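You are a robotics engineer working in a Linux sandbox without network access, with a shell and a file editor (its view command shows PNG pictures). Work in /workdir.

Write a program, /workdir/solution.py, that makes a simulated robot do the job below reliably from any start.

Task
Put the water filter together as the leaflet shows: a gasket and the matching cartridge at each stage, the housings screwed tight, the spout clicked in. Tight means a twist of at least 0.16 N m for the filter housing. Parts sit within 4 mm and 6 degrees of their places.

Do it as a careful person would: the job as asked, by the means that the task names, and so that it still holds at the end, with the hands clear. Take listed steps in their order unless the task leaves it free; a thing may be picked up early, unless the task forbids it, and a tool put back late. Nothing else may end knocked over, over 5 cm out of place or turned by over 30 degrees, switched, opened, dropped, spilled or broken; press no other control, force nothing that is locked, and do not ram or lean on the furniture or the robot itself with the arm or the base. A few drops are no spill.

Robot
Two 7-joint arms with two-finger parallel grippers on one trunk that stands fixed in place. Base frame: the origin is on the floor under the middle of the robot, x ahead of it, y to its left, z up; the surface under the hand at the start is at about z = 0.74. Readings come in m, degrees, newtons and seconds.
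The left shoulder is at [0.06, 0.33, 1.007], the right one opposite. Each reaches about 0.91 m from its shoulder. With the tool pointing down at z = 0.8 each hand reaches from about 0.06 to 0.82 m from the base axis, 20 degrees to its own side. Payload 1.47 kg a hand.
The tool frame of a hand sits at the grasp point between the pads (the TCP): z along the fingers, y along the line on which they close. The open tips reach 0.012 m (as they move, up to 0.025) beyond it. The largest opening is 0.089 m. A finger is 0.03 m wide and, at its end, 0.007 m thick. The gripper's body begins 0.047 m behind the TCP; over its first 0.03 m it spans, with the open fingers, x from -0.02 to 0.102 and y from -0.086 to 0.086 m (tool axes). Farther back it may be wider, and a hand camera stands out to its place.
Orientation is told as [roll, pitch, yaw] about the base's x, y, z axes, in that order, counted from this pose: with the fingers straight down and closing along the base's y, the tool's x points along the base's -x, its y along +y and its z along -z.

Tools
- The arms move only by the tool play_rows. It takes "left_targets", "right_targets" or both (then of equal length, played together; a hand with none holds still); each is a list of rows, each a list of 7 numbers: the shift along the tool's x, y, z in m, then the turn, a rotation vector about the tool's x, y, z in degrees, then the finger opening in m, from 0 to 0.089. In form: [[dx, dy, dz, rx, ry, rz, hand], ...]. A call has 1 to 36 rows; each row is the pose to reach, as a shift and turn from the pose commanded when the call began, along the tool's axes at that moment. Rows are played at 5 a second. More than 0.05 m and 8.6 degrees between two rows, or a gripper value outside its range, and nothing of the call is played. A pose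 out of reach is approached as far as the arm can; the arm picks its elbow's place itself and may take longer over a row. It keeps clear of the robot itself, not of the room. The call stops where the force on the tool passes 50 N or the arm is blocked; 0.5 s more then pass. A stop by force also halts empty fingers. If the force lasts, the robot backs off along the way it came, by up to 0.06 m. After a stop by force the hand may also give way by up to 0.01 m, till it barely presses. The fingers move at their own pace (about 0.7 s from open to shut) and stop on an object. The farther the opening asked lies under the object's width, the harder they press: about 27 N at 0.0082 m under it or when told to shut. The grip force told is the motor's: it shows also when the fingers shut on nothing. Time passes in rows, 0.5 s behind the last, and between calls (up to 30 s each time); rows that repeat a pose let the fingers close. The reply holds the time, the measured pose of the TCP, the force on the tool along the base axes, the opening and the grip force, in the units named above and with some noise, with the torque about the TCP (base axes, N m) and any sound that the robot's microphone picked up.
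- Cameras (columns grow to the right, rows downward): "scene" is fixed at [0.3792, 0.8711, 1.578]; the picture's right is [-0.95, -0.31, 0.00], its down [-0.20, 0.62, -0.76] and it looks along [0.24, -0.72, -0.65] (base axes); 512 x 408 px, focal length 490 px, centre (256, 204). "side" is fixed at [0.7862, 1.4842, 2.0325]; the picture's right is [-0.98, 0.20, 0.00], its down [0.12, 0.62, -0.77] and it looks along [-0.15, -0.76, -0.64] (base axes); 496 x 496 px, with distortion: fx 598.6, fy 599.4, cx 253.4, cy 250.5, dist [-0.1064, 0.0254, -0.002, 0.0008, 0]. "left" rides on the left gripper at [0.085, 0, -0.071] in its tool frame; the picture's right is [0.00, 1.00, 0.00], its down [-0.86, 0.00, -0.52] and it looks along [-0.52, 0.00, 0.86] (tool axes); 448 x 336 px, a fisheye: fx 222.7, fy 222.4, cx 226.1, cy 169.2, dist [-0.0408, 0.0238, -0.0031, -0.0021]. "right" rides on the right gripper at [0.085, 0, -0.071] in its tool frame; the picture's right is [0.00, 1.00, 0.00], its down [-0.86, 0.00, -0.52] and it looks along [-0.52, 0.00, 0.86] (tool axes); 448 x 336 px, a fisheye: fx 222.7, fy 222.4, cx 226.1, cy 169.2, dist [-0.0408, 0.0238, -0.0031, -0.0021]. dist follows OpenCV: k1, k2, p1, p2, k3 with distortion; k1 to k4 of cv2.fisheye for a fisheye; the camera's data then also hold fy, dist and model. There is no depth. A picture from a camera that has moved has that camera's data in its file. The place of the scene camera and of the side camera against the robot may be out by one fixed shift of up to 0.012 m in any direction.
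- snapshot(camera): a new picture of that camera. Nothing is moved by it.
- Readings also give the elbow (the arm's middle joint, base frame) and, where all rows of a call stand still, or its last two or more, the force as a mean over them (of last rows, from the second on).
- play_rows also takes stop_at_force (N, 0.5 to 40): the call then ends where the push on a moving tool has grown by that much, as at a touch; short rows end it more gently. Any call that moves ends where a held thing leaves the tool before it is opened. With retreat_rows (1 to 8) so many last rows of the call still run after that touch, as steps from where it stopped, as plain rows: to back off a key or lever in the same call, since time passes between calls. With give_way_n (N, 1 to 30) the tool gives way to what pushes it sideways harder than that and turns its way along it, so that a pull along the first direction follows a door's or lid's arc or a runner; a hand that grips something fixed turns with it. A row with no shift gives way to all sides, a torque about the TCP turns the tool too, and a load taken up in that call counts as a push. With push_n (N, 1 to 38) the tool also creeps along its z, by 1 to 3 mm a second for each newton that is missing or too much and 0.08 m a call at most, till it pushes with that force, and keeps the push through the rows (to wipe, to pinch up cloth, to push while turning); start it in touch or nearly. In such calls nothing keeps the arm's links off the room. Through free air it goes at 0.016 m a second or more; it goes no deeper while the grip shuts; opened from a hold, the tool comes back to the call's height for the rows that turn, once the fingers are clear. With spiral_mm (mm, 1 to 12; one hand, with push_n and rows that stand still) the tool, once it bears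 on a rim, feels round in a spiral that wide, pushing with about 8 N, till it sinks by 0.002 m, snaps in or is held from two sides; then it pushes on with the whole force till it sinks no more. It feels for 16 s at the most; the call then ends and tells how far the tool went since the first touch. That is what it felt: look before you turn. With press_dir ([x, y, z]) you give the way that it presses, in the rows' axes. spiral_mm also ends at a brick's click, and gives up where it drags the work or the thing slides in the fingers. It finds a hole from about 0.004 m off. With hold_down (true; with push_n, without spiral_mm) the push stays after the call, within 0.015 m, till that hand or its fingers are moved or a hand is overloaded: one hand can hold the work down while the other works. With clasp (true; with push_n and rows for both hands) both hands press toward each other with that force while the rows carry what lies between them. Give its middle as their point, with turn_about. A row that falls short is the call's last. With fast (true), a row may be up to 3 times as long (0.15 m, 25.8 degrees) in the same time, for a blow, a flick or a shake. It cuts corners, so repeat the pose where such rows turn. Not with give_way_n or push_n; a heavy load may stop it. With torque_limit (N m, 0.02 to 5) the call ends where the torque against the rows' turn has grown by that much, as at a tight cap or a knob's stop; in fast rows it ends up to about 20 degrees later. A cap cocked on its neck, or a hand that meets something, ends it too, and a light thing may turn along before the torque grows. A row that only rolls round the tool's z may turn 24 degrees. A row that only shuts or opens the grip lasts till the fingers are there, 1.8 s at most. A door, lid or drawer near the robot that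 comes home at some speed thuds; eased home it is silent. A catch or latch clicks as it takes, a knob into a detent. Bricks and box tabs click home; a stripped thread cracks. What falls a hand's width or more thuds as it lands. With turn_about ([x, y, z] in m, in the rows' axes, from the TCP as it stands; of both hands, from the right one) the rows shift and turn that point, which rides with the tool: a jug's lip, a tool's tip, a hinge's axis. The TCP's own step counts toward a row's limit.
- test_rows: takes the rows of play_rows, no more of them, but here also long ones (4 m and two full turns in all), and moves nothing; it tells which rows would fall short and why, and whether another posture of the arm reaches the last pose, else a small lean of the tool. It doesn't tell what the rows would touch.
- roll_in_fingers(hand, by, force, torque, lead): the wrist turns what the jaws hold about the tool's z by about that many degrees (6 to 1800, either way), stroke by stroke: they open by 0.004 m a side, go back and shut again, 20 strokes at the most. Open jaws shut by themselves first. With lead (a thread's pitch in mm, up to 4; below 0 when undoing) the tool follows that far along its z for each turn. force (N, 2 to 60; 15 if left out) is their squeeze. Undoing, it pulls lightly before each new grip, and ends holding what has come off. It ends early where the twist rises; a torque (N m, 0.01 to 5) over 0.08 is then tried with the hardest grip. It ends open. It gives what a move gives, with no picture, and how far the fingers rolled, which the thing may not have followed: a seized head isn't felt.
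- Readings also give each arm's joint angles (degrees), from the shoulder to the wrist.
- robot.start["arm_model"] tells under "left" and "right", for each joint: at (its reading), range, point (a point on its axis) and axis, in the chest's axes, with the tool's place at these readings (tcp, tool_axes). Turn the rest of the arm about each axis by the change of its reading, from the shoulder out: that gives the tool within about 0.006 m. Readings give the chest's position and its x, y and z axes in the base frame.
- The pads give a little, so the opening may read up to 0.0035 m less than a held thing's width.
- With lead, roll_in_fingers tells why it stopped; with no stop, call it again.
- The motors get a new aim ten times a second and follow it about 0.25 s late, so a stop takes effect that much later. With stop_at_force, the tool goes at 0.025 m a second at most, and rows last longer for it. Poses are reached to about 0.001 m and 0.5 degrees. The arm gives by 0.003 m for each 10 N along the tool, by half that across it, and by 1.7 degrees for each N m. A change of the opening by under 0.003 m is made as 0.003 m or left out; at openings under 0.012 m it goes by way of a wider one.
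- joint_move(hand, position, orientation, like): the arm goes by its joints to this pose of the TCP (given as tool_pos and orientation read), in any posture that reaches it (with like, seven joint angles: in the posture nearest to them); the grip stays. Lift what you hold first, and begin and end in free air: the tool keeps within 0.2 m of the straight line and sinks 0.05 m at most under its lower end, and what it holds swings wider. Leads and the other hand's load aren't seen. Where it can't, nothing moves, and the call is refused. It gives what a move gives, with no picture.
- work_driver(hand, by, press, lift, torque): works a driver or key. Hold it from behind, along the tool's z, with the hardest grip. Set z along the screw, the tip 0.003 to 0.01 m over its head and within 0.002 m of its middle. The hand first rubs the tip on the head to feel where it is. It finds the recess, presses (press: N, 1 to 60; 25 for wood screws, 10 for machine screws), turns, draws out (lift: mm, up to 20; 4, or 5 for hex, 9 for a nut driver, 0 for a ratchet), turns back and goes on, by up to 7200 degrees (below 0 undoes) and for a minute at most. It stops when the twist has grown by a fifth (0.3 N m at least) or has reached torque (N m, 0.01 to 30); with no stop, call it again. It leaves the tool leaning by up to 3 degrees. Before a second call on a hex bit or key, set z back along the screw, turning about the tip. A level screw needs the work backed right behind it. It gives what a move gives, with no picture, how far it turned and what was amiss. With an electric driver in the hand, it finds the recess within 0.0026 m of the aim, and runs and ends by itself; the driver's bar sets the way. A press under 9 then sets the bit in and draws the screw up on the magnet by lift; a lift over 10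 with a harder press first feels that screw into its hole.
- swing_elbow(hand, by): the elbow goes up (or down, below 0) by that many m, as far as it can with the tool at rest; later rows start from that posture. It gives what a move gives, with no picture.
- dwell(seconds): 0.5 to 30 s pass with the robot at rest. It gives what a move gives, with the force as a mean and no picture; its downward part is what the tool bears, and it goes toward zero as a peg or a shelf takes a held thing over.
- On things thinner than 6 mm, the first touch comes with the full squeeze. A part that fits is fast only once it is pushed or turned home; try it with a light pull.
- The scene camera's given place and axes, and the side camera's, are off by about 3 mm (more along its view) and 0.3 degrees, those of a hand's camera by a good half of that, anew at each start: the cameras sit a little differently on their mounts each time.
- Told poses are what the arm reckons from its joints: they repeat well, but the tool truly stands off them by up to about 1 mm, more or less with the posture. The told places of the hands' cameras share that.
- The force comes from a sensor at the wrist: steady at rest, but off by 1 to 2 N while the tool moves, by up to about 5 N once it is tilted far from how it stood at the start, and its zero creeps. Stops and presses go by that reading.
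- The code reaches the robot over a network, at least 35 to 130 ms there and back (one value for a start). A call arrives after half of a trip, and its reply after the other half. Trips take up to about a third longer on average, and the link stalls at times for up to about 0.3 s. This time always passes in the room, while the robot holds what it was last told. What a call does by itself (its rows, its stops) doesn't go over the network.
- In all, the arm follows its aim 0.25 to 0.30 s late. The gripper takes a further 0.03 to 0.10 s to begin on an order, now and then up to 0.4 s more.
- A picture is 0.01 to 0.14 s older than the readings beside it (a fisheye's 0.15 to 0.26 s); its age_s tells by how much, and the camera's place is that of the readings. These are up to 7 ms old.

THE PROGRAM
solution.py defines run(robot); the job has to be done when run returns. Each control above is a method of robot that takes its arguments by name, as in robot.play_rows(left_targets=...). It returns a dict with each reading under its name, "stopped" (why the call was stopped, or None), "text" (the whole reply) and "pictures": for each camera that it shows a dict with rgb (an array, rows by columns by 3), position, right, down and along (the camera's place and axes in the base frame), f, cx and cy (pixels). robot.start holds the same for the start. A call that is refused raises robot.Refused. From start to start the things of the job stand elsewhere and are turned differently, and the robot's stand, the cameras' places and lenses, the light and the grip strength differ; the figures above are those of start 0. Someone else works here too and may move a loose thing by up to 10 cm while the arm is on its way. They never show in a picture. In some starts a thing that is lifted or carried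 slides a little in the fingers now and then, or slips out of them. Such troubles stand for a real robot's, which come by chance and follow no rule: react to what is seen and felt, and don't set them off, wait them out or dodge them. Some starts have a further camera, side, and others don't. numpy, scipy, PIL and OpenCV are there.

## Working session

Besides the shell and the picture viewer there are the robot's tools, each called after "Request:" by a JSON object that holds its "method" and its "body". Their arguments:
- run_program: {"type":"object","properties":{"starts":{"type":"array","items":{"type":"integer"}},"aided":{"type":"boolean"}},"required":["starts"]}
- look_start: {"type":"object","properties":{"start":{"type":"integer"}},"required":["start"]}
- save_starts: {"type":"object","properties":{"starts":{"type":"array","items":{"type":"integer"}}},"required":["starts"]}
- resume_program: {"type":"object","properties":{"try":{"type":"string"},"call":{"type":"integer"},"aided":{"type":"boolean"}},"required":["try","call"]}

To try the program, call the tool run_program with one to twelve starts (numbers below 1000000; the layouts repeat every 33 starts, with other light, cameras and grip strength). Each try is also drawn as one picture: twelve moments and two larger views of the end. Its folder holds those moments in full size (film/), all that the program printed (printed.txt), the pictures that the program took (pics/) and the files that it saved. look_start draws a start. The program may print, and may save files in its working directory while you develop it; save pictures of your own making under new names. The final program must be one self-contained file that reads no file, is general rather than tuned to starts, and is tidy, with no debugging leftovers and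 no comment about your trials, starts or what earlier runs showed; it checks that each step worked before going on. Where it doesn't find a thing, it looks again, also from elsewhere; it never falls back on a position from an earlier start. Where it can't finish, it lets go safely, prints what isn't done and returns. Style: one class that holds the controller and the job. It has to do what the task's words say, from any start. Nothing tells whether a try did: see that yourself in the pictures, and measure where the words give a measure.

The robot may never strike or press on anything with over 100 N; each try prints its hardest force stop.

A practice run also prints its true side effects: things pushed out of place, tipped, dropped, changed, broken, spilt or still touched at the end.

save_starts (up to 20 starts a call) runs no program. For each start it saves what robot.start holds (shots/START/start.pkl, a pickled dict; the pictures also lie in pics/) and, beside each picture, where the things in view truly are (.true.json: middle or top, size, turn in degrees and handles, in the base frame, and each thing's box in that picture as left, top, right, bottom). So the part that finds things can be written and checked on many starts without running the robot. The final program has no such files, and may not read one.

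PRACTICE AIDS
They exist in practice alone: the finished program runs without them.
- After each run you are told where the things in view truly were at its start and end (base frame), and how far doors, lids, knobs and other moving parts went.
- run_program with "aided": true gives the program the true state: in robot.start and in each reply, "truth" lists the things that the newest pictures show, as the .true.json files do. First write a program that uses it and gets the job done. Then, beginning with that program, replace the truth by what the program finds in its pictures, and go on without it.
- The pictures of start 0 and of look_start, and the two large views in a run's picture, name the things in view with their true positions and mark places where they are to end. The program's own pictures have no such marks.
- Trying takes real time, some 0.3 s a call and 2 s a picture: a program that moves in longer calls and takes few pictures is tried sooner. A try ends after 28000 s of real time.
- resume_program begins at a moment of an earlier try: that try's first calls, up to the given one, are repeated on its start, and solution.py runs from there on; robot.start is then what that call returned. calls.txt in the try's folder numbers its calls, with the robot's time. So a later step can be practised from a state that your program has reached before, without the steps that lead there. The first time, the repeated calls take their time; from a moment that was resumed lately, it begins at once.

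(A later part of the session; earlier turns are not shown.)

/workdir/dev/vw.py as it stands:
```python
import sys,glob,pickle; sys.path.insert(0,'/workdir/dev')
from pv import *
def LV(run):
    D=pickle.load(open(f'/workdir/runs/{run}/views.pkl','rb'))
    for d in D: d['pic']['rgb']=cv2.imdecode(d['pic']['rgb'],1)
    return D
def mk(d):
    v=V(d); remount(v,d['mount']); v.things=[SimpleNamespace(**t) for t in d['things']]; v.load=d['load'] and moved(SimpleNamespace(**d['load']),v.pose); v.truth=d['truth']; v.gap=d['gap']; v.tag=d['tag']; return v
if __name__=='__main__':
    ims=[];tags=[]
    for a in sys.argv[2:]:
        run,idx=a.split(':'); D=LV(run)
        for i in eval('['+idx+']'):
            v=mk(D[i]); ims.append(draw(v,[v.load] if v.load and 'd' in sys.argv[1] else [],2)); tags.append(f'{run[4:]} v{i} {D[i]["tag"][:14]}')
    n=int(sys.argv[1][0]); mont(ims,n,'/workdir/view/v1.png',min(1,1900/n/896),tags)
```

```bash
cd /workdir && cat dev/mock.py; cat dev/g2.py; cat dev/common.py
```

```text
import sys,time,glob; sys.path.insert(0,'/workdir/dev')
import common
exec(''.join(open(f).read() for f in sorted(glob.glob('/workdir/src/[a-f]_*.py'))))
np.set_printoptions(precision=3,suppress=True,linewidth=220)
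class Rob:
    class Refused(Exception): pass
    def __init__(s,st):
        s.start={k:v for k,v in st.items() if k!='pictures'}; s.r=dict(s.start); s.t=0
    def test_rows(s,**k): return {'text':'ok'}
    def play_rows(s,**k):
        h='left' if 'left_targets' in k else 'right'; R=np.array(k[h+'_targets']); assert len(R)<=36
        d=np.diff(np.vstack([np.zeros(7),R]),axis=0); assert np.linalg.norm(d[:,:3],axis=1).max()<0.05
        rot=Rotation.from_rotvec(np.vstack([np.zeros(3),R[:,3:6]]),degrees=True); assert np.degrees((rot[:-1].inv()*rot[1:]).magnitude()).max()<8.6
        c=s.c; p,F=c.pose(h); tw=c.twist_now(h)
        for row in R:
            q=p+F@row[:3]; G=F@Rotation.from_rotvec(row[3:6],degrees=True).as_matrix(); tw+=wrapped(c.twist(h,q,G)-tw)
        s.set(h,q,G,tw); s.t+=0.2*len(R)+0.8
        g=R[-1,6]; w={v[1]:v[2] for v in OPENINGS.values()}; s.r[h+'_finger_gap']=w.get(g,g)
        return dict(s.r,stopped=None,text='',time_s=s.t)
    def set(s,h,q,G,tw):
        s.r[h+'_tool_pos']=q; s.r[h+'_orientation']=Rotation.from_matrix(G@FINGERS_DOWN).as_euler('xyz',degrees=True); s.r[h+'_joint angles']=[0]*6+[(tw-180)*(1 if h=='left' else -1)]
    def roll_in_fingers(s,**k): s.t+=80; return dict(s.r,stopped='the twist at the wrist rose',text='',**{'fingers rolled':1080})
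class M(FilterAssembler):
    def look(s,h): return 1
    def locate(s,p,v): return True
    def inspect_load(s,h): pass
    def seen_on_base(s,h,k,y,z): return new_part(k,s.on_base(y,z))
    def survey(s): s.cartridges=list(CARTRIDGES)
    def lower(s,h,z,**k):
        kind=s.load[h].kind; return super().lower(h,max(z,TABLE if z<TABLE else HEIGHTS[kind][1]),**k)
    def close_on(s,h,kind,p,F):
        s.out.append('%s%s:%d'%(kind[0],h[0].upper(),angle_between(F[:,2],-UP))); super().close_on(h,kind,p,F)
    def set_down(s,h): s.out.append('RELAY(%d)'%angle_between(s.load[h].axes[:,2],-UP)); super().set_down(h)
    def travel(s,h,p,F,**k):
        ok=super().travel(h,p,F,**k)
        if not ok: s.out.append('x')
        return ok
def world(i,rng):
    T=common.truth(i); out=[]
    for t in T:
        n=t['name']; c=np.array(t['centre'],float); k=next((k for k in SIZE if k in n),None)
        if k=='spout':
            p=new_part(k,at_height(c,0.743)+0.031*heading(t['yaw']+90),turn(UP,t['yaw']+90)@turn([0,-1,0],2)); ax=turn(UP,t['yaw']+90); out+=[p,new_part('tray',p.foot-ax@SPOUT_HOLDER,ax)]
        elif k=='gasket': out.append(new_part(k,at_height(c,RIB_TOP),turn(UP,t['yaw']+90)))
        elif k and t['tilt']<45: out.append(new_part(k,at_height(c,TRAY_FLOOR)))
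        elif k: out.append(('L',k,c))
    G=[p for p in out if getattr(p,'kind','')=='gasket']; m=np.mean([g.foot for g in G],0); out.append(new_part('tray',at_height(m,TABLE)+G[0].axes@[0.038,0,0],G[0].axes))
    P=[p for p in out if not isinstance(p,tuple)]
    for _,k,c in [p for p in out if isinstance(p,tuple)]:
        for _ in range(500):
            ax=turn(UP,rng.uniform(0,360))@turn([0,-1,0],90); p=new_part(k,c-ax[:,2]*0.0605,ax); sp=part_spheres(p)
            if all((distance_to(q,sp[:,:3])-sp[:,3]).min()>(-0.003 if q.kind=='tray' else 0.003) for q in P): break
        P.append(p)
    return P
BY={0:-.012,1:-.012,2:.088,3:.088,4:.088,8:.088,9:.038,11:.038,12:-.062,15:.088,16:.038,17:-.112,18:-.062,19:.038,31:-.112,32:-.062}
if __name__=='__main__':
  for i in eval(sys.argv[1]):
    rng=np.random.default_rng(i+1000*int(sys.argv[2]) if len(sys.argv)>2 else i)
    r=Rob(common.load(i)); c=M(r); r.c=c; c.out=[]; c.loose=world(i,rng); c.table_middle=BY.get(i,-.012); c.base=new_part('base',[.645,c.table_middle,TABLE])
    L=[round(bearing(p.axes[:,2])) for p in c.loose if lean_of(p)>45]
    t=time.process_time()
    try: c.assemble()
    except RuntimeError as e: c.out.append('FAIL '+str(e))
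    print(i,L,'t %d cpu %d'%(r.t,time.process_time()-t),*c.out,flush=True)
from vw import *
VS=[]
for run in sorted(glob.glob('/workdir/runs/022*')):
    run=run.split('/')[-1]; D=LV(run)
    for i,d in enumerate(D):
        if d['load'] and d['load']['kind']=='gasket' and d['gap']<0.04 and (run,i)!=('022_start17',27): VS.append(mk(d))
def fit(v,sh):
    SHAPES['gasket']=sh; best=[]
    for dz in (0,0.004):
        p=new_part('gasket',v.load.foot+dz*v.pose[1][:,2],turn(UP,bearing(v.pose[1][:,1])-90))
        refine(p,[v],(.002,.0005,.004,.3,.5,.5),(5,3,2,2),frame=v.pose[1]); best.append((evidence(p,[v])[1],p))
    e,p=max(best,key=lambda b:b[0]); t=min((t for t in v.truth if 'gasket' in t['name']),key=lambda t:np.linalg.norm(t['centre']-v.pose[0]))
    return np.r_[e,(middle(p)-t['centre'])@v.pose[1]*1000],p
def oval(a,b,ra,rb):
    ang=np.arange(0,360,10.0); sh=tube(heading(ang)*[a,b,0]+0.0023*UP,0.003); sh[:,12]=np.tile(np.hypot(ra*np.cos(np.radians(ang)),rb*np.sin(np.radians(ang))),2); return sh
for a,b,ra,rb in eval(sys.argv[1]):
    R=np.array([fit(v,oval(a,b,ra,rb))[0] for v in VS]); print(a,b,ra,rb,R.mean(0),R.std(0))
print(R)
ims=[]
for v in VS:
    p=fit(v,oval(a,b,ra,rb))[1]; u=(project(v,middle(p))*3).astype(int); ims.append(draw(v,[p],3)[u[1]-150:u[1]+150,u[0]-150:u[0]+150])
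mont(ims,6,'/workdir/view/v1.png')
import pickle,json,glob
def load(i): return pickle.load(open(f'/workdir/shots/{i}/start.pkl','rb'))
def truth(i):
    th={}
    for f in glob.glob(f'/workdir/shots/{i}/pics/*.true.json'):
        for t in json.load(open(f))['things']:
            th[(t['name'],tuple(t['centre']))]=t
    return [th[k] for k in sorted(th)]
```

```bash
cd /workdir && grep -v "arm cannot\|TRAVEL FAILED" runs/022_start30/log.txt | cut -c1-170 | sed -n '25,190p'
```

```text
   85/68 grip left gasket lean 8 twist 4 gap 0.0328 3.0 miss [0.1 0.9 0.8]
     v21 base OK 1 ev 0.76 0.83 0.61 [645.6 -13.2 740.0] err [0.6 -1.2 0.0] tilt 0.0/0 yaw -0.1/0.0
   95/75 lower to [794.0] got [645.4 -71.4 793.9] F [-0.4, 0.1, 0.0] gap 0.0539 26.3 lean 8 twist 20
     v22 gasket OK 1 ev 0.82 0.73 0.98 [646.8 -72.2 798.6] err [0.8 -0.2 -0.4] tilt 2.4/2
     in hand change [-1.8 -0.4 -2.1] [ 0.1 -2.4 -0. ]
   104/82 lower to [781.6] got [646.0 -70.7 781.3] F [-0.3, -0.3, 0.0] gap 0.0548 26.0 lean 5 twist 19
     v23 gasket OK 1 ev 0.60 0.96 0.90 [645.7 -71.3 774.0] err [0.7 -1.3 -1.0] tilt 1.4/0
107/85 fit_gasket(0.03,) cpu 6
     v24 gasket OK 1 ev 0.99 0.89 0.99 [664.3 350.7 755.0] err [-0.7 -0.3 -0.0] tilt 0.0/0
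     v25 gasket OK 1 ev 0.99 0.86 0.99 [664.6 350.6 755.0] err [-0.4 -0.4 -0.0] tilt 0.0/0
   123/98 grip left gasket lean 0 twist 356 gap 0.0332 2.7 miss [1.3 0.0 1.0]
     v26 base OK 1 ev 0.83 0.95 0.87 [645.4 -12.5 740.0] err [0.4 -0.5 0.0] tilt 0.0/0 yaw 0.0/0.0
   136/107 lower to [794.0] got [645.0 17.4 794.2] F [0.0, -0.3, 0.2] gap 0.0537 25.9 lean 0 twist 27
     v27 gasket OK 1 ev 0.79 0.90 0.98 [644.6 16.8 797.6] err [0.6 -0.2 -0.4] tilt 0.7/0
     in hand change [0.3 -0.6 -1.6] [ 0.  -0.6  0. ]
   145/114 lower to [780.5] got [645.6 17.1 780.9] F [0.0, -0.3, 0.3] gap 0.0548 26.1 lean 0 twist 27
     v28 gasket OK 1 ev 0.68 0.90 0.79 [645.5 17.3 774.5] err [0.5 -0.7 -0.5] tilt 1.4/0
149/117 fit_gasket(0.118,) cpu 7
     v29 gasket OK 1 ev 0.99 0.87 0.99 [666.7 438.4 755.0] err [-0.3 -0.6 -0.0] tilt 0.0/0
     v30 gasket OK 1 ev 0.99 0.82 0.99 [666.3 438.4 755.0] err [-0.7 -0.6 -0.0] tilt 0.0/0
   169/130 grip left gasket lean 0 twist 348 gap 0.0332 2.3 miss [0.3 -0.2 1.3]
     v31 base OK 1 ev 0.31 0.85 0.76 [644.4 -12.8 740.0] err [-0.6 -0.8 0.0] tilt 0.0/0 yaw -0.1/0.0
   182/140 lower to [794.0] got [644.5 104.6 794.2] F [-0.2, -0.5, 0.0] gap 0.0539 26.3 lean 0 twist 336
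     v32 gasket OK 1 ev 0.78 0.68 0.98 [644.7 103.4 797.7] err [-0.3 -0.6 -0.3] tilt 0.9/0
     in hand change [-0.8 -0.8 -1.1] [ 0.  -0.8  0. ]
   191/147 lower to [780.0] got [644.3 104.9 779.6] F [-0.3, -0.4, 0.3] gap 0.0548 26.0 lean 0 twist 336
     v33 gasket OK 1 ev 0.68 0.87 0.76 [644.8 104.7 773.8] err [-0.2 -1.3 -1.2] tilt 1.9/0
195/150 fit_cartridge('mineral', -0.058) cpu 8
     v34 mineral OK 1 ev 0.98 0.89 0.98 [772.8 456.8 791.5] err [0.8 -0.2 0.5] tilt 0.0/0
     v35 mineral OK 1 ev 0.98 0.91 0.98 [770.2 456.8 791.5] err [-1.8 -0.2 0.5] tilt 0.0/0
   205/160 grip left mineral lean 10 twist 331 gap 0.0372 25.8 miss [0.5 0.2 -0.1]
     v36 mineral OK 1 ev 0.59 0.86 0.96 [526.1 -81.2 813.7] err [0.1 -0.2 0.7] tilt 0.3/1
     in hand change [-0.7 -0.4 -0.6] [ 0.2  0.1 -0. ]
     v37 base OK 1 ev 0.54 0.88 0.76 [644.9 -13.0 740.0] err [-0.1 -1.0 0.0] tilt 0.0/0 yaw -0.2/0.0
   227/174 lower to [779.0] got [644.5 -71.3 802.3] F [-0.1, -0.2, -1.0] gap 0.0372 25.7 lean 10 twist 333
   246/175 FEEL [646.4 -71.0 786.0]
     v38 mineral OK 1 ev 0.98 0.96 0.98 [644.8 -70.1 834.7] err [-1.2 -0.1 -0.3] tilt 0.8/0
250/178 fit_cartridge('carbon', 0.03) cpu 9
     v39 carbon OK 1 ev 0.98 0.92 0.71 [745.5 260.1 791.5] err [-0.5 -0.9 0.5] tilt 0.0/0
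     v40 carbon OK 1 ev 0.98 0.95 0.79 [745.0 260.3 791.5] err [-1.0 -0.7 0.5] tilt 0.0/0
   264/191 grip left carbon lean 0 twist 333 gap 0.0376 25.8 miss [0.4 0.5 0.3]
     v41 carbon OK 1 ev 0.59 0.76 0.91 [524.2 0.5 812.1] err [-0.8 0.5 1.1] tilt 0.4/0
     in hand change [-0.4 -0.8 -0.2] [ 0.5 -0.1  0. ]
     v42 base OK 1 ev 0.57 0.85 0.77 [644.5 -12.6 740.0] err [-0.5 -0.6 0.0] tilt 0.0/0 yaw -0.1/0.0
   286/205 lower to [779.0] got [645.4 18.4 787.8] F [-0.2, -0.6, 0.1] gap 0.0376 26.1 lean 0 twist 327
     v43 carbon OK 1 ev 0.98 0.86 0.97 [645.1 17.4 834.6] err [-0.9 -0.6 -0.4] tilt 0.5/0
290/208 fit_cartridge('sediment', 0.118) cpu 10
     v44 sediment OK 1 ev 0.98 0.84 0.69 [747.7 348.6 791.5] err [-1.3 -0.4 0.5] tilt 0.0/0
     v45 sediment OK 1 ev 0.98 0.84 0.68 [748.8 347.8 791.5] err [-0.2 -1.2 0.5] tilt 0.0/0
   305/221 grip left sediment lean 0 twist 326 gap 0.0376 26.3 miss [-0.2 -0.1 0.8]
     v46 sediment NO 1 ev 0.61 0.35 0.14 [523.7 81.0 811.5] err [-0.3 -0.0 0.5] tilt 0.6/0
     in hand change [0.0 0.0 0.0] [0. 0. 0.]
     v47 base OK 1 ev 0.23 0.60 0.48 [644.3 -12.6 740.0] err [-0.7 -0.6 0.0] tilt 0.0/0 yaw -0.1/0.0
   327/235 lower to [779.0] got [645.8 105.5 787.7] F [0.0, -0.7, 0.0] gap 0.0376 25.8 lean 0 twist 321
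     v48 sediment OK 1 ev 0.98 0.64 0.47 [642.9 107.0 833.8] err [-2.1 1.0 -1.2] tilt 6.2/0
331/238 fit_housing(0.118,) cpu 12
     v49 housing OK 1 ev 0.98 0.43 0.58 [744.4 -377.7 804.5] err [0.4 0.3 0.5] tilt 0.0/0
     v50 housing NO 1 ev 0.98 0.32 0.39 [745.0 -378.2 804.5] err [1.0 -0.2 0.5] tilt 0.0/0
!! Trying again: the housing is not where it was.
     v51 housing OK 1 ev 0.99 0.50 0.53 [717.1 -290.7 771.7] err [0.1 -0.7 -1.3] tilt 91.2/90
     v52 housing OK 1 ev 0.99 0.38 0.51 [717.4 -290.3 771.7] err [0.4 -0.3 -1.3] tilt 91.2/90
   354/260 grip right housing lean 22 twist 208 gap 0.0572 25.8 miss [0.8 0.2 -0.3]
   355/261 SET DOWN
     v53 housing OK 1 ev 0.69 0.44 0.13 [524.5 0.4 824.5] err [1.5 0.4 -1.5] tilt 0.3/1
     in hand change [0.6 0.0 0.6] [-0.  0.  0.]
   368/267 lower to [725.0] got [524.9 -0.3 739.0] F [0.6, 0.1, -0.5] gap 0.0572 26.0 lean 75 twist 350
     v54 housing OK 1 ev 0.99 0.51 0.57 [523.4 -0.9 800.5] err [-0.6 -0.9 0.5] tilt 0.0/0
     v55 housing OK 1 ev 0.99 0.48 0.31 [524.4 -0.6 800.5] err [0.4 -0.6 0.5] tilt 0.0/0
   391/284 grip left housing lean 0 twist 320 gap 0.0576 26.2 miss [0.1 -0.2 -0.8]
     v56 housing OK 1 ev 0.59 0.53 0.47 [526.0 79.7 826.0] err [1.0 -1.3 -1.0] tilt 0.3/0
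     in hand change [-0.8 -0.7 -0.3] [ 0.5 -0.2 -0. ]
     v57 base OK 1 ev 0.38 0.50 0.55 [644.2 -12.6 740.0] err [-0.8 -0.6 0.0] tilt 0.0/0 yaw 0.0/0.0
   409/298 lower to [799.0] got [645.1 104.9 798.8] F [-0.2, -1.0, -0.9] gap 0.0576 25.9 lean 0 twist 321
   412/299 lower to [771.0] got [645.1 104.7 782.7] F [1.5, -1.1, 0.2] gap 0.0576 25.7 lean 0 twist 320
     v58 housing OK 1 ev 0.87 0.58 0.45 [644.9 103.7 842.5] err [-0.1 -2.3 -1.5] tilt 1.4/0
415/302 screw_housing(0.118,) cpu 14
     v59 base OK 1 ev 0.54 0.74 0.55 [644.3 -12.7 740.0] err [-0.7 -0.7 0.0] tilt 0.0/0 yaw -0.1/0.0
   428/311 grip left housing lean 0 twist 269 gap 0.0572 25.9 miss [-0.1 -0.5 0.8]
   500/312 roll_in_fingers STOP the twist at the wrist rose to the torque asked for
   500/312 rolled 1057.0 8 [645.0 107.3 891.2]
     v60 housing OK 1 ev 0.87 0.58 0.47 [645.2 107.8 838.1] err [-0.8 1.8 0.1] tilt 1.9/0
502/314 fit_housing(0.03,) cpu 14
     v61 housing OK 1 ev 0.99 0.76 0.68 [710.7 -470.5 773.2] err [-1.3 -0.5 0.2] tilt 89.4/90
     v62 housing OK 1 ev 0.99 0.84 0.65 [710.8 -471.1 773.2] err [-1.2 -1.1 0.2] tilt 89.4/90
     v63 housing OK 1 ev 0.99 0.62 0.31 [711.1 -470.9 773.2] err [-0.9 -0.9 0.2] tilt 89.4/90
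   525/332 grip right housing lean 29 twist 178 gap 0.0561 25.7 miss [0.2 -0.8 0.5]
   526/333 SET DOWN
     v64 housing OK 1 ev 0.61 0.61 0.13 [525.1 -0.3 824.9] err [-1.9 -2.3 -1.1] tilt 1.3/0
     in hand change [0.4 0.3 0.9] [-0.1 -1.   0.1]
   542/343 lower to [725.0] got [525.7 0.4 739.2] F [1.0, 0.3, -0.3] gap 0.0561 26.3 lean 59 twist 367
     v65 housing OK 1 ev 0.99 0.67 0.71 [526.6 1.1 800.5] err [-0.4 -0.9 0.5] tilt 0.0/0
     v66 housing OK 1 ev 0.99 0.64 0.64 [526.8 1.5 800.5] err [-0.2 -0.5 0.5] tilt 0.0/0
   566/360 grip left housing lean 0 twist 155 gap 0.0581 25.8 miss [0.3 -0.3 -0.4]
     v67 housing OK 1 ev 0.59 0.81 0.59 [524.8 0.6 827.3] err [-0.2 0.6 1.3] tilt 0.5/0
     in hand change [0.3 0.5 -1.5] [-0.2  0.6  0. ]
     v68 base OK 1 ev 0.48 0.87 0.72 [645.0 -12.8 740.0] err [0.0 -0.8 0.0] tilt 0.0/0 yaw -0.4/0.0
   584/374 lower to [799.0] got [646.2 17.3 799.1] F [-0.7, -1.1, -0.8] gap 0.0581 25.7 lean 0 twist 148
   586/375 lower to [771.0] got [645.7 18.1 784.7] F [-0.9, -0.9, 0.2] gap 0.0581 25.5 lean 0 twist 148
     v69 housing OK 1 ev 0.88 0.61 0.47 [645.2 18.7 842.9] err [-0.8 0.7 -1.1] tilt 0.3/0
590/378 screw_housing(0.03,) cpu 18
     v70 base OK 1 ev 0.48 0.89 0.62 [644.8 -13.3 740.0] err [-1.2 -1.3 0.0] tilt 0.0/0 yaw -0.6/0.0
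   602/385 grip left housing lean 0 twist 270 gap 0.0581 26.2 miss [0.2 0.3 -0.4]
   673/386 roll_in_fingers STOP the twist at the wrist rose to the torque asked for
   673/386 rolled 1063.0 8 [646.3 19.3 887.3]
     v71 housing OK 1 ev 0.87 0.59 0.44 [645.8 19.8 837.0] err [-0.2 0.8 -1.0] tilt 1.4/0
674/388 fit_housing(-0.058,) cpu 18
   674/388 scan (0,) {}
     v74 housing NO 3 ev 0.99 0.21 0.19 [829.8 -208.8 771.4] err [84.8 169.2 -32.6] tilt 89.7/0
     v74 housing NO 3 ev 0.99 0.19 0.21 [830.3 -201.1 771.4] err [85.3 176.9 -32.6] tilt 90.7/0
     v74 housing NO 3 ev 0.95 0.21 0.15 [849.8 28.2 771.2] err [203.8 9.2 -66.8] tilt 91.5/0
     v74 housing NO 3 ev 0.99 0.11 0.15 [854.2 -172.4 770.9] err [109.2 205.6 -33.1] tilt 88.3/0
     v74 housing NO 3 ev 0.99 0.30 0.24 [860.0 90.3 772.9] err [212.0 -15.7 -65.1] tilt 91.2/0
     v74 housing NO 3 ev 0.99 0.18 0.23 [857.8 -61.7 773.1] err [211.8 -80.7 -64.9] tilt 92.5/0
   686/399 scan (0.35,) {}
     v77 tray OK 3 ev 0.99 0.90 0.94 [706.4 348.2 740.0] err [-0.6 -1.8 0.0] tilt 0.0/0 yaw -1.7/-2.0
     v77 housing NO 3 ev 0.99 0.24 0.24 [859.1 191.5 773.1] err [211.1 85.5 -64.9] tilt 88.2/0
     v77 housing NO 3 ev 0.99 0.19 0.23 [804.0 135.1 772.3] err [156.0 29.1 -65.7] tilt 87.7/0
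     v77 housing NO 3 ev 0.99 0.15 0.21 [809.6 145.4 772.8] err [161.6 39.4 -65.2] tilt 87.7/0
     v77 housing NO 3 ev 0.99 0.17 0.21 [848.6 184.9 773.3] err [200.6 78.9 -64.7] tilt 88.4/0
     v77 housing NO 3 ev 0.99 0.16 0.16 [821.0 154.1 772.1] err [173.0 48.1 -65.9] tilt 89.5/0
     v77 housing NO 3 ev 0.97 0.12 0.16 [821.5 161.0 772.7] err [173.5 55.0 -65.3] tilt 88.6/0
     v77 housing NO 3 ev 0.99 0.14 0.14 [810.5 159.9 771.6] err [162.5 53.9 -66.4] tilt 92.1/0
     v77 housing NO 3 ev 0.99 0.09 0.12 [480.1 532.0 771.5] err [-167.9 426.0 -66.5] tilt 91.2/0
     v77 housing NO 3 ev 0.99 0.10 0.09 [854.0 200.6 771.5] err [206.0 94.6 -66.5] tilt 88.9/0
     v77 housing NO 3 ev 0.99 0.12 0.18 [840.7 177.5 772.3] err [192.7 71.5 -65.7] tilt 88.9/0
     v77 housing NO 3 ev 0.99 0.14 0.16 [830.0 165.8 772.6] err [182.0 59.8 -65.4] tilt 89.9/0
     v77 housing NO 3 ev 0.99 0.09 0.09 [473.3 534.8 771.7] err [-174.7 428.8 -66.3] tilt 91.5/0
   700/410 scan (-0.35,) {}
     v80 tray OK 3 ev 0.99 0.87 0.79 [714.1 -383.4 740.0] err [-0.9 -0.4 0.0] tilt 0.0/0 yaw 9.9/10.0
     v80 spout OK 3 ev 0.99 0.68 0.27 [655.6 -348.4 836.4] err [0.1 0.5 -1.4] tilt 1.7/2 yaw 10.5/10.0
     v80 housing OK 3 ev 0.99 0.70 0.56 [743.4 -378.0 804.5] err [-1.6 0.0 0.5] tilt 0.0/0
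     v81 housing OK 1 ev 0.99 0.55 0.57 [744.0 -377.2 804.5] err [-1.0 0.8 0.5] tilt 0.0/0
     v82 housing OK 1 ev 0.99 0.39 0.46 [744.1 -377.2 804.4] err [-0.9 0.8 0.4] tilt 0.0/0
   728/434 grip right housing lean 0 twist 268 gap 0.0581 25.7 miss [0.3 -0.1 0.9]
     v83 housing OK 1 ev 0.61 0.73 0.41 [524.8 -80.5 825.3] err [-0.2 0.5 0.3] tilt 0.0/0
     in hand change [-0.5 -0.2 -0.5] [ 0.1  0.  -0. ]
     v84 base OK 1 ev 0.30 0.93 0.69 [644.7 -11.8 740.0] err [-1.3 -0.8 0.0] tilt 0.0/0 yaw -1.4/-1.0
   750/448 lower to [799.0] got [642.9 -69.6 798.4] F [0.6, 0.3, -1.1] gap 0.0581 26.2 lean 0 twist 275
   753/449 lower to [771.0] got [643.5 -69.4 784.6] F [0.9, 0.3, 0.4] gap 0.0581 26.2 lean 0 twist 274
     v85 housing OK 1 ev 0.87 0.60 0.44 [644.4 -71.3 841.5] err [0.4 -1.3 -2.5] tilt 1.7/0
757/452 screw_housing(-0.058,) cpu 24
     v86 base OK 1 ev 0.42 0.97 0.83 [644.7 -11.6 740.0] err [-0.3 0.4 0.0] tilt 0.0/0 yaw -1.4/-1.0
   767/461 grip right housing lean 0 twist 269 gap 0.0576 26.0 miss [0.4 0.4 0.5]
   839/462 roll_in_fingers STOP the twist at the wrist rose to the torque asked for
   839/462 rolled 1072.0 8 [643.6 -69.7 886.6]
     v87 housing OK 1 ev 0.87 0.51 0.40 [641.8 -69.8 837.6] err [-1.2 -0.8 -0.4] tilt 2.4/0
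841/464 fit_spout() cpu 24
     v88 spout OK 1 ev 0.99 0.73 0.54 [655.6 -348.6 836.4] err [0.0 0.8 -1.4] tilt 1.7/2 yaw 9.5/10.0
     v89 spout OK 1 ev 0.99 0.66 0.49 [655.8 -349.4 836.4] err [0.3 -0.5 -1.4] tilt 1.7/2 yaw 10.5/10.0
   854/477 grip right spout lean 1 twist 192 gap 0.0088 25.7 miss [-0.0 -0.7 -0.1]
     v90 spout OK 1 ev 0.40 0.93 0.17 [524.9 -150.3 858.2] err [-1.1 -0.7 3.3] tilt 0.3/1 yaw -1.1/-1.0
     in hand change [-0.2 -0.3 -0.0] [ 0.2 -0.1  0. ]
     v91 base OK 1 ev 0.37 0.94 0.91 [644.8 -12.1 740.0] err [-0.2 -1.1 0.0] tilt 0.0/0 yaw -1.8/-2.0
   868/489 lower to [768.5] got [641.3 -144.9 792.7] F [0.5, 0.0, 0.4] gap 0.0088 26.1 lean 0 twist 160
   885/490 FEEL [640.3 -140.1 791.5]
!! Trying again: the spout doesn't go into its socket.
     v92 spout NO 1 ev 0.47 0.33 0.26 [526.7 -150.3 858.4] err [-0.3 1.6 2.4] tilt 0.3/2 yaw -1.8/0.0
     in hand change [0.0 0.0 0.0] [0. 0. 0.]
     v93 base OK 1 ev 0.35 0.94 0.92 [645.3 -11.9 740.0] err [0.3 -0.9 0.0] tilt 0.0/0 yaw -1.8/-2.0
   900/504 lower to [768.5] got [640.9 -145.0 791.7] F [0.5, 0.0, 0.4] gap 0.0092 25.7 lean 0 twist 159
   917/505 FEEL [642.7 -140.1 790.8]
!! Trying again: the spout doesn't go into its socket.
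     v94 spout OK 1 ev 0.43 0.45 0.21 [526.5 -150.2 859.0] err [-0.5 1.7 1.9] tilt 0.2/2 yaw -1.8/0.0
     in hand change [0.5 0.3 0.0] [ 0.2 -0.1 -0. ]
     v95 base OK 1 ev 0.37 0.94 0.92 [644.9 -11.8 740.0] err [-0.1 -0.8 0.0] tilt 0.0/0 yaw -1.9/-2.0
   933/519 lower to [768.5] got [641.7 -144.9 790.7] F [0.6, 0.1, 0.3] gap 0.0092 26.2 lean 0 twist 159
```

View /workdir/runs/022_start30/film.png

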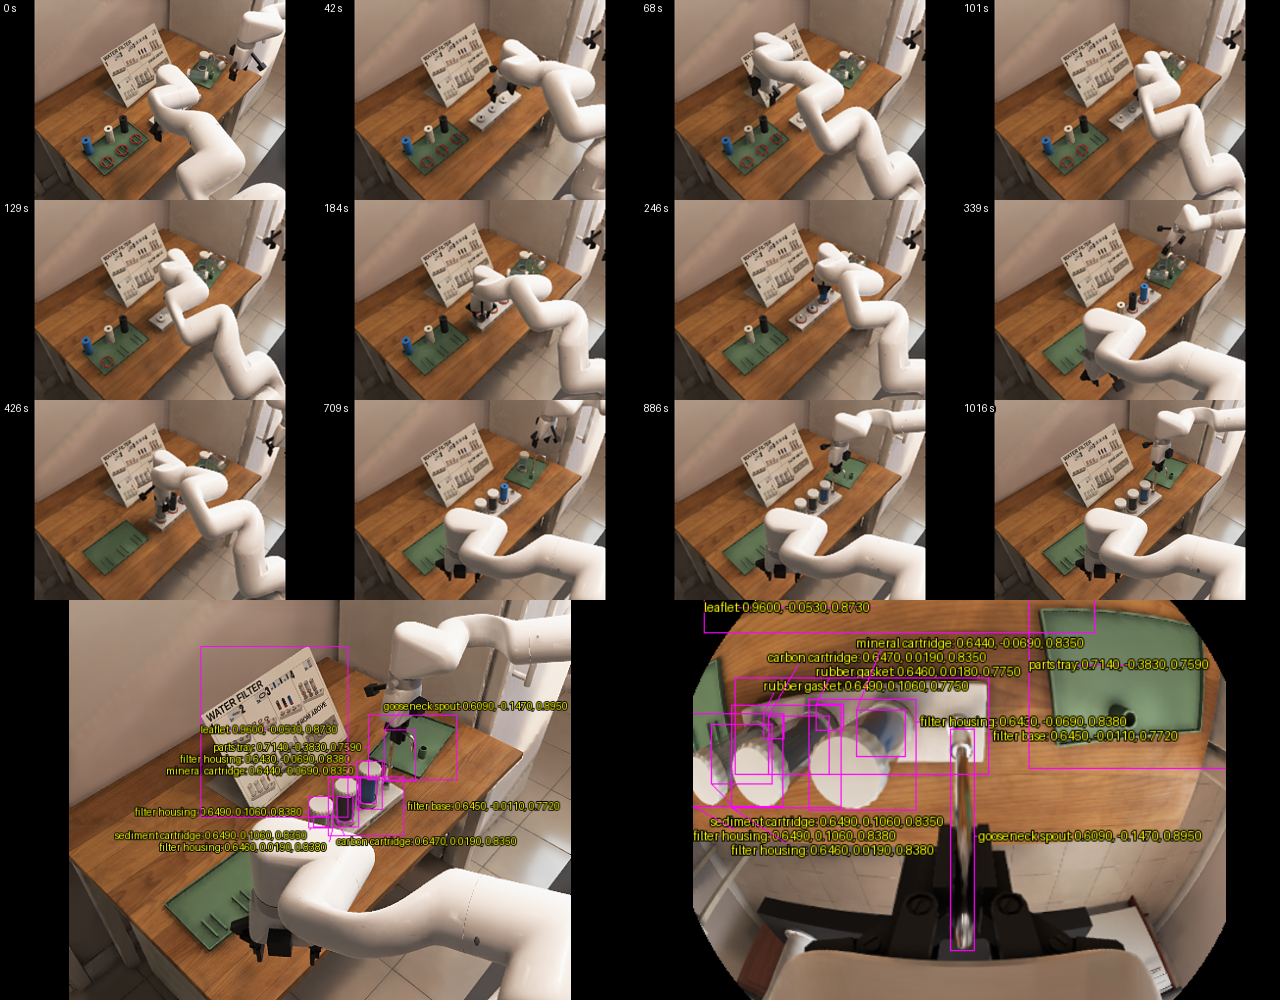

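```bash
cd /workdir && grep -v "arm cannot\|TRAVEL FAILED" runs/022_start0/log.txt | cut -c1-190 | grep -n -B8 -A14 "left the tool\|slipped" | head -70; grep -n "left the tool" -B3 -A2 runs/022_start0/calls.txt | cut -c1-260 | head -30; cat dev/pv.py
```

```text
37-     v27 gasket OK 1 ev 0.82 0.97 0.98 [644.5 17.9 797.8] err [-0.5 -0.1 -1.2] tilt 0.4/0
38-     in hand change [-0.7 0.0 -1.4] [-0.1 -0.4  0. ]
39-   162/120 lower to [780.2] got [644.4 17.5 780.3] F [-0.1, 0.2, -0.3] gap 0.0548 26.8 lean 0 twist 27
40-     v28 gasket OK 1 ev 0.62 0.95 0.86 [644.4 17.6 773.6] err [-0.6 0.6 -1.4] tilt 1.3/0
41-165/123 fit_gasket(0.118,) cpu 8
42-     v29 gasket OK 1 ev 0.99 0.82 0.99 [666.8 410.1 755.0] err [-0.2 0.1 -0.0] tilt 0.0/0
43-     v30 gasket OK 1 ev 0.99 0.85 0.99 [666.3 410.5 755.0] err [-0.7 0.5 -0.0] tilt 0.0/0
44-   180/136 grip left gasket lean 0 twist 357 gap 0.0332 3.3 miss [0.0 0.2 0.8]
45:   182/137 play_rows STOP stopped in row 3 (left hand): the held thing left the tool; the commanded pose is now the measured one
46:!! Trying again: the gasket slipped out of the fingers.
47-   184/138 scan (0.35,) {}
48-     v33 tray OK 3 ev 0.90 0.90 0.85 [717.0 327.3 740.0] err [-0.0 0.3 0.0] tilt 0.0/0 yaw 5.3/5.0
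49-     v33 sediment OK 3 ev 0.98 0.95 0.71 [774.2 302.2 791.5] err [-0.8 0.2 0.5] tilt 0.0/0
50-     v33 carbon OK 3 ev 0.98 0.93 0.75 [766.3 243.7 791.5] err [-0.7 0.7 0.5] tilt 0.0/0
51-     v33 mineral OK 3 ev 0.98 0.89 0.87 [755.4 437.6 791.5] err [-0.6 -0.4 0.5] tilt 0.0/0
52-     v33 gasket NO 3 ev 0.99 0.07 0.01 [755.1 525.3 742.0] err [50.1 250.3 -250.0] tilt 0.0/8
53-     v33 gasket NO 3 ev 0.99 0.08 0.01 [828.7 479.8 742.0] err [123.7 204.8 -250.0] tilt 0.0/8
54-     v33 gasket NO 3 ev 0.96 0.05 0.06 [820.3 471.8 742.0] err [115.3 196.8 -250.0] tilt 0.0/8
55-     v33 gasket NO 3 ev 0.99 0.06 0.03 [700.5 516.7 742.0] err [-4.5 241.7 -250.0] tilt 0.0/8
56-     v33 gasket NO 3 ev 0.99 0.10 0.02 [704.1 524.3 742.0] err [-0.9 249.3 -250.0] tilt 0.0/8
57-     v33 gasket NO 3 ev 0.82 0.05 0.03 [815.6 402.9 742.0] err [110.6 127.9 -250.0] tilt 0.0/8
58-     v33 gasket NO 3 ev 0.99 0.07 0.05 [825.4 424.7 742.0] err [120.4 149.7 -250.0] tilt 0.0/8
59-     v33 gasket NO 3 ev 0.90 0.06 0.06 [743.2 494.6 742.0] err [38.2 219.6 -250.0] tilt 0.0/8
60-   191/147 scan (0,) {}
import sys,time; sys.path.insert(0,'/workdir/dev')
from ds import *
exec(open('/workdir/src/a_head.py').read()+open('/workdir/src/b_vision.py').read())
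np.set_printoptions(precision=3,suppress=True,linewidth=220)
def V(d): return new_view(d['hand'],d['pic'],d['pose'],d['gap'])
def cmap(v):
    m=v.maps; im=m['white'][...,None]*[255,255,255]+m['green'][...,None]*[0,160,0]+m['red'][...,None]*[255,0,0]+m['blue'][...,None]*[0,0,255]+m['black'][...,None]*[200,0,200]
    return im*(0.4+0.6*v.free[...,None])+(1-v.free[...,None])*40
def masked(v): return v.rgb*(0.6+0.4*v.free[...,None])+(1-v.free[...,None])*[0,0,70]
def draw(v,parts,sc=2,shape=None,im=None):
    im=cv2.resize(np.clip(v.rgb if im is None else im,0,255).astype(np.uint8),None,fx=sc,fy=sc,interpolation=cv2.INTER_CUBIC)
    for p in parts:
        P,o,sh=outline(SHAPES[p.kind] if shape is None else shape,p.foot,p.axes,v.eye)
        for u in project(v,P[sh]): cv2.circle(im,tuple(int(round(x*16)) for x in (u+0.5)*sc-0.5),16,(0,255,255),-1,cv2.LINE_AA,4)
    return im
def tbase(D):
    b=[t for t in alltruth(D) if 'base' in t['name']][0]; return new_part('base',at_height(b['centre'],TABLE))
def tparts(D):
    out=[]
    for t in alltruth(D):
        n=t['name']; c=np.array(t['centre'],float)
        k=next((k for k in list(SIZE)+['tray','base'] if k in n),None)
        if k is None: continue
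        if k=='spout': p=new_part(k,at_height(c,t['foot_top_z'][0])+0.031*heading(t['yaw']+90),turn(UP,t['yaw']+90)@turn([0,-1,0],2))
        elif k in('tray','base'): p=new_part(k,at_height(c,TABLE),turn(UP,t['yaw']+90))
        else: p=new_part(k,c-UP*SIZE[k][1]/2)
        p.tilt=t['tilt']; out.append(p)
    return out
def calviews(D):
    vs=[V(d) for d in D]
    for v,d in zip(vs,D): v.tag=d['tag']
    for h in HANDS:
        b=tbase(D); c=[v for v in vs if v.hand==h and v.tag in('cal','find')]
        m=refine(b,c,(.01,.01,.0007,.2,.2,3),reaches=(8,5,3,2,2),camera_spread=1)
        for v in vs:
            if v.hand==h and v.tag not in('cal','find'): remount(v,m)
    return vs
def ptilt(p): return angle_between(p.axes[:,2],UP)
def oldview(f):
    d=pickle.load(open('/workdir/runs/'+f+'.pkl','rb')); st=d['state']; e=np.array(d['pic']['position'])
    h=min(HANDS,key=lambda h:np.linalg.norm(e-st[h+'_tool_pos']))
    pose=(np.array(st[h+'_tool_pos']),Rotation.from_euler('xyz',st[h+'_orientation'],degrees=True).as_matrix()@FINGERS_DOWN)
    v=new_view(h,d['pic'],pose,st[h+'_finger_gap']); v.gap=st[h+'_finger_gap']; v.truth=d['truth']; return v
```

```bash
cd /workdir && grep -v "arm cannot\|TRAVEL FAILED" runs/022_start17/log.txt | cut -c1-190 | sed -n '20,70p'; grep -c . runs/022_start17/calls.txt; sed -n '66,80p' runs/022_start0/calls.txt | cut -c1-200
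```

```text
     v17 spout OK 3 ev 0.99 0.70 0.31 [670.9 -401.3 836.7] err [0.0 1.0 -1.0] tilt 1.4/2 yaw -4.7/-5.0
81/58 fit_gasket(-0.058,) cpu 6
     v19 gasket OK 1 ev 0.99 0.85 0.99 [661.7 129.8 755.0] err [-1.3 1.8 -0.0] tilt 0.0/0
     v20 gasket OK 1 ev 0.99 0.76 0.99 [662.5 128.7 755.0] err [-0.5 0.7 -0.0] tilt 0.0/0
   94/71 grip left gasket lean 15 twist 19 gap 0.0333 2.3 miss [0.2 0.3 0.2]
     v21 base OK 1 ev 0.63 0.87 0.32 [643.8 -111.2 740.0] err [-1.2 0.8 0.0] tilt 0.0/0 yaw 0.0/0.0
   108/81 lower to [794.0] got [643.5 -169.2 793.8] F [-0.3, -0.3, 0.0] gap 0.0541 23.8 lean 15 twist 11
     v22 gasket OK 1 ev 0.77 0.57 0.98 [644.0 -169.1 796.2] err [0.0 -0.1 -0.8] tilt 7.1/9
     in hand change [-0.2 0.3 -0.0] [ 0.1  7.  -0. ]
   114/86 lower to [781.1] got [644.7 -168.8 781.5] F [2.4, -1.0, 0.3] gap 0.055 23.0 lean 21 twist 11
     v23 gasket OK 1 ev 0.58 0.89 0.95 [643.9 -168.7 774.6] err [-0.1 1.3 -0.4] tilt 0.4/0
117/89 fit_gasket(0.03,) cpu 7
     v24 gasket OK 1 ev 0.99 0.89 0.99 [661.2 216.9 755.0] err [-1.8 0.9 -0.0] tilt 0.0/0
     v25 gasket OK 1 ev 0.99 0.80 0.99 [661.3 217.6 755.0] err [-1.7 1.6 -0.0] tilt 0.0/0
   131/102 grip left gasket lean 8 twist 11 gap 0.0333 2.6 miss [0.6 0.2 0.9]
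     v26 base OK 1 ev 0.87 0.90 0.64 [644.0 -110.8 740.0] err [-1.0 1.2 0.0] tilt 0.0/0 yaw 0.2/0.0
   145/112 lower to [794.0] got [644.3 -81.5 796.6] F [-0.5, 0.1, 1.2] gap 0.0323 0.0 lean 8 twist 20
     v27 gasket NO 1 ev 0.37 0.19 0.67 [641.0 -80.7 795.8] err [-8.0 -4.7 6.8] tilt 1.8/1
     in hand change [0.0 0.0 0.0] [0. 0. 0.]
   153/119 lower to [783.1] got [643.7 -83.5 795.7] F [-1.5, 0.8, 2.4] gap 0.0323 0.1 lean 8 twist 20
     v28 gasket NO 1 ev 0.53 0.42 0.50 [647.4 -81.0 779.5] err [-1.6 -5.0 -4.5] tilt 2.0/19
!! Trying again: the gasket is not on its stage.
     v29 gasket OK 1 ev 0.99 0.92 0.99 [662.7 304.7 755.0] err [-0.3 -0.3 -0.0] tilt 0.0/0
     v30 gasket OK 1 ev 0.99 0.86 0.99 [662.5 304.4 755.0] err [-0.5 -0.6 -0.0] tilt 0.0/0
   177/137 grip left gasket lean 8 twist 182 gap 0.0333 1.9 miss [-0.4 0.1 0.4]
     v31 base OK 1 ev 0.60 0.89 0.72 [644.6 -111.3 740.0] err [-0.4 0.7 0.0] tilt 0.0/0 yaw 0.0/0.0
   191/147 lower to [794.0] got [644.7 -81.2 793.8] F [0.2, -0.5, -0.2] gap 0.0538 23.6 lean 8 twist 287
     v32 gasket OK 1 ev 0.74 0.69 0.62 [644.9 -80.6 798.7] err [-0.1 -0.6 -0.3] tilt 3.7/2
     in hand change [0.1 0.0 -2.7] [ 0.1 -3.6 -0. ]
   199/154 lower to [781.9] got [645.0 -81.7 791.4] F [0.4, -0.4, 0.7] gap 0.0547 23.6 lean 4 twist 288
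     v33 gasket NO 1 ev 0.66 0.23 0.62 [644.8 -83.2 778.0] err [-3.2 -7.2 -6.0] tilt 6.1/19
!! Trying again: the gasket is not on its stage.
   205/158 scan (0,) {}
   217/169 scan (0.35,) {}
     v39 tray OK 3 ev 0.93 0.95 0.73 [703.8 215.8 740.0] err [-1.2 -1.2 0.0] tilt 0.0/0 yaw -0.0/0.0
     v39 sediment OK 3 ev 0.98 0.93 0.89 [726.8 213.4 791.5] err [-1.2 0.4 0.5] tilt 0.0/0
     v39 carbon OK 3 ev 0.98 0.95 0.78 [745.6 128.5 791.5] err [-1.4 0.5 0.5] tilt 0.0/0
     v39 mineral OK 3 ev 0.98 0.88 0.90 [730.7 274.6 791.5] err [-1.3 0.6 0.5] tilt 0.0/0
   234/181 scan (-0.35,) {}
     v42 tray OK 3 ev 0.78 0.95 0.57 [719.2 -449.5 740.0] err [0.2 0.5 0.0] tilt 0.0/0 yaw -4.8/-5.0
     v42 housing OK 3 ev 0.99 0.76 0.63 [741.7 -540.7 804.5] err [0.7 0.3 0.5] tilt 0.0/0
     v42 housing OK 3 ev 0.99 0.64 0.51 [756.4 -364.7 804.5] err [0.4 0.3 0.5] tilt 0.0/0
     v42 housing OK 3 ev 0.99 0.70 0.50 [749.0 -452.7 804.5] err [0.0 0.3 0.5] tilt 0.0/0
     v42 spout OK 3 ev 0.99 0.67 0.29 [670.9 -401.4 836.8] err [0.0 1.1 -0.8] tilt 1.3/2 yaw -5.1/-5.0
   246/192 scan (0,) {'yaws': (0, 35, 75, 120), 'distance': 0.3}
   256/204 scan (0.35,) {'yaws': (0, 35, 75, 120), 'distance': 0.3}
     v50 tray OK 4 ev 0.84 0.95 0.63 [703.9 216.5 740.0] err [-1.1 -0.5 0.0] tilt 0.0/0 yaw 0.0/0.0
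     v50 sediment OK 4 ev 0.98 0.94 0.86 [726.8 213.9 791.5] err [-1.2 0.9 0.5] tilt 0.0/0
     v50 carbon OK 4 ev 0.98 0.94 0.69 [745.8 129.0 791.5] err [-1.2 1.0 0.5] tilt 0.0/0
     v50 mineral OK 4 ev 0.98 0.89 0.94 [730.7 275.1 791.5] err [-1.3 1.1 0.5] tilt 0.0/0
   270/218 scan (-0.35,) {'yaws': (0, 35, 75, 120), 'distance': 0.3}
386
66 89.2 s play_rows
67 90.6 s play_rows
68 91.9 s play_rows
69 94.4 s play_rows
70 96.5 s play_rows
71 97.8 s play_rows
72 97.9 s test_rows
73 101.8 s play_rows
74 102.9 s play_rows
75 103.0 s snapshot
76 104.3 s play_rows
77 105.6 s play_rows
78 106.9 s play_rows
79 108.2 s play_rows
80 110.9 s play_rows
```

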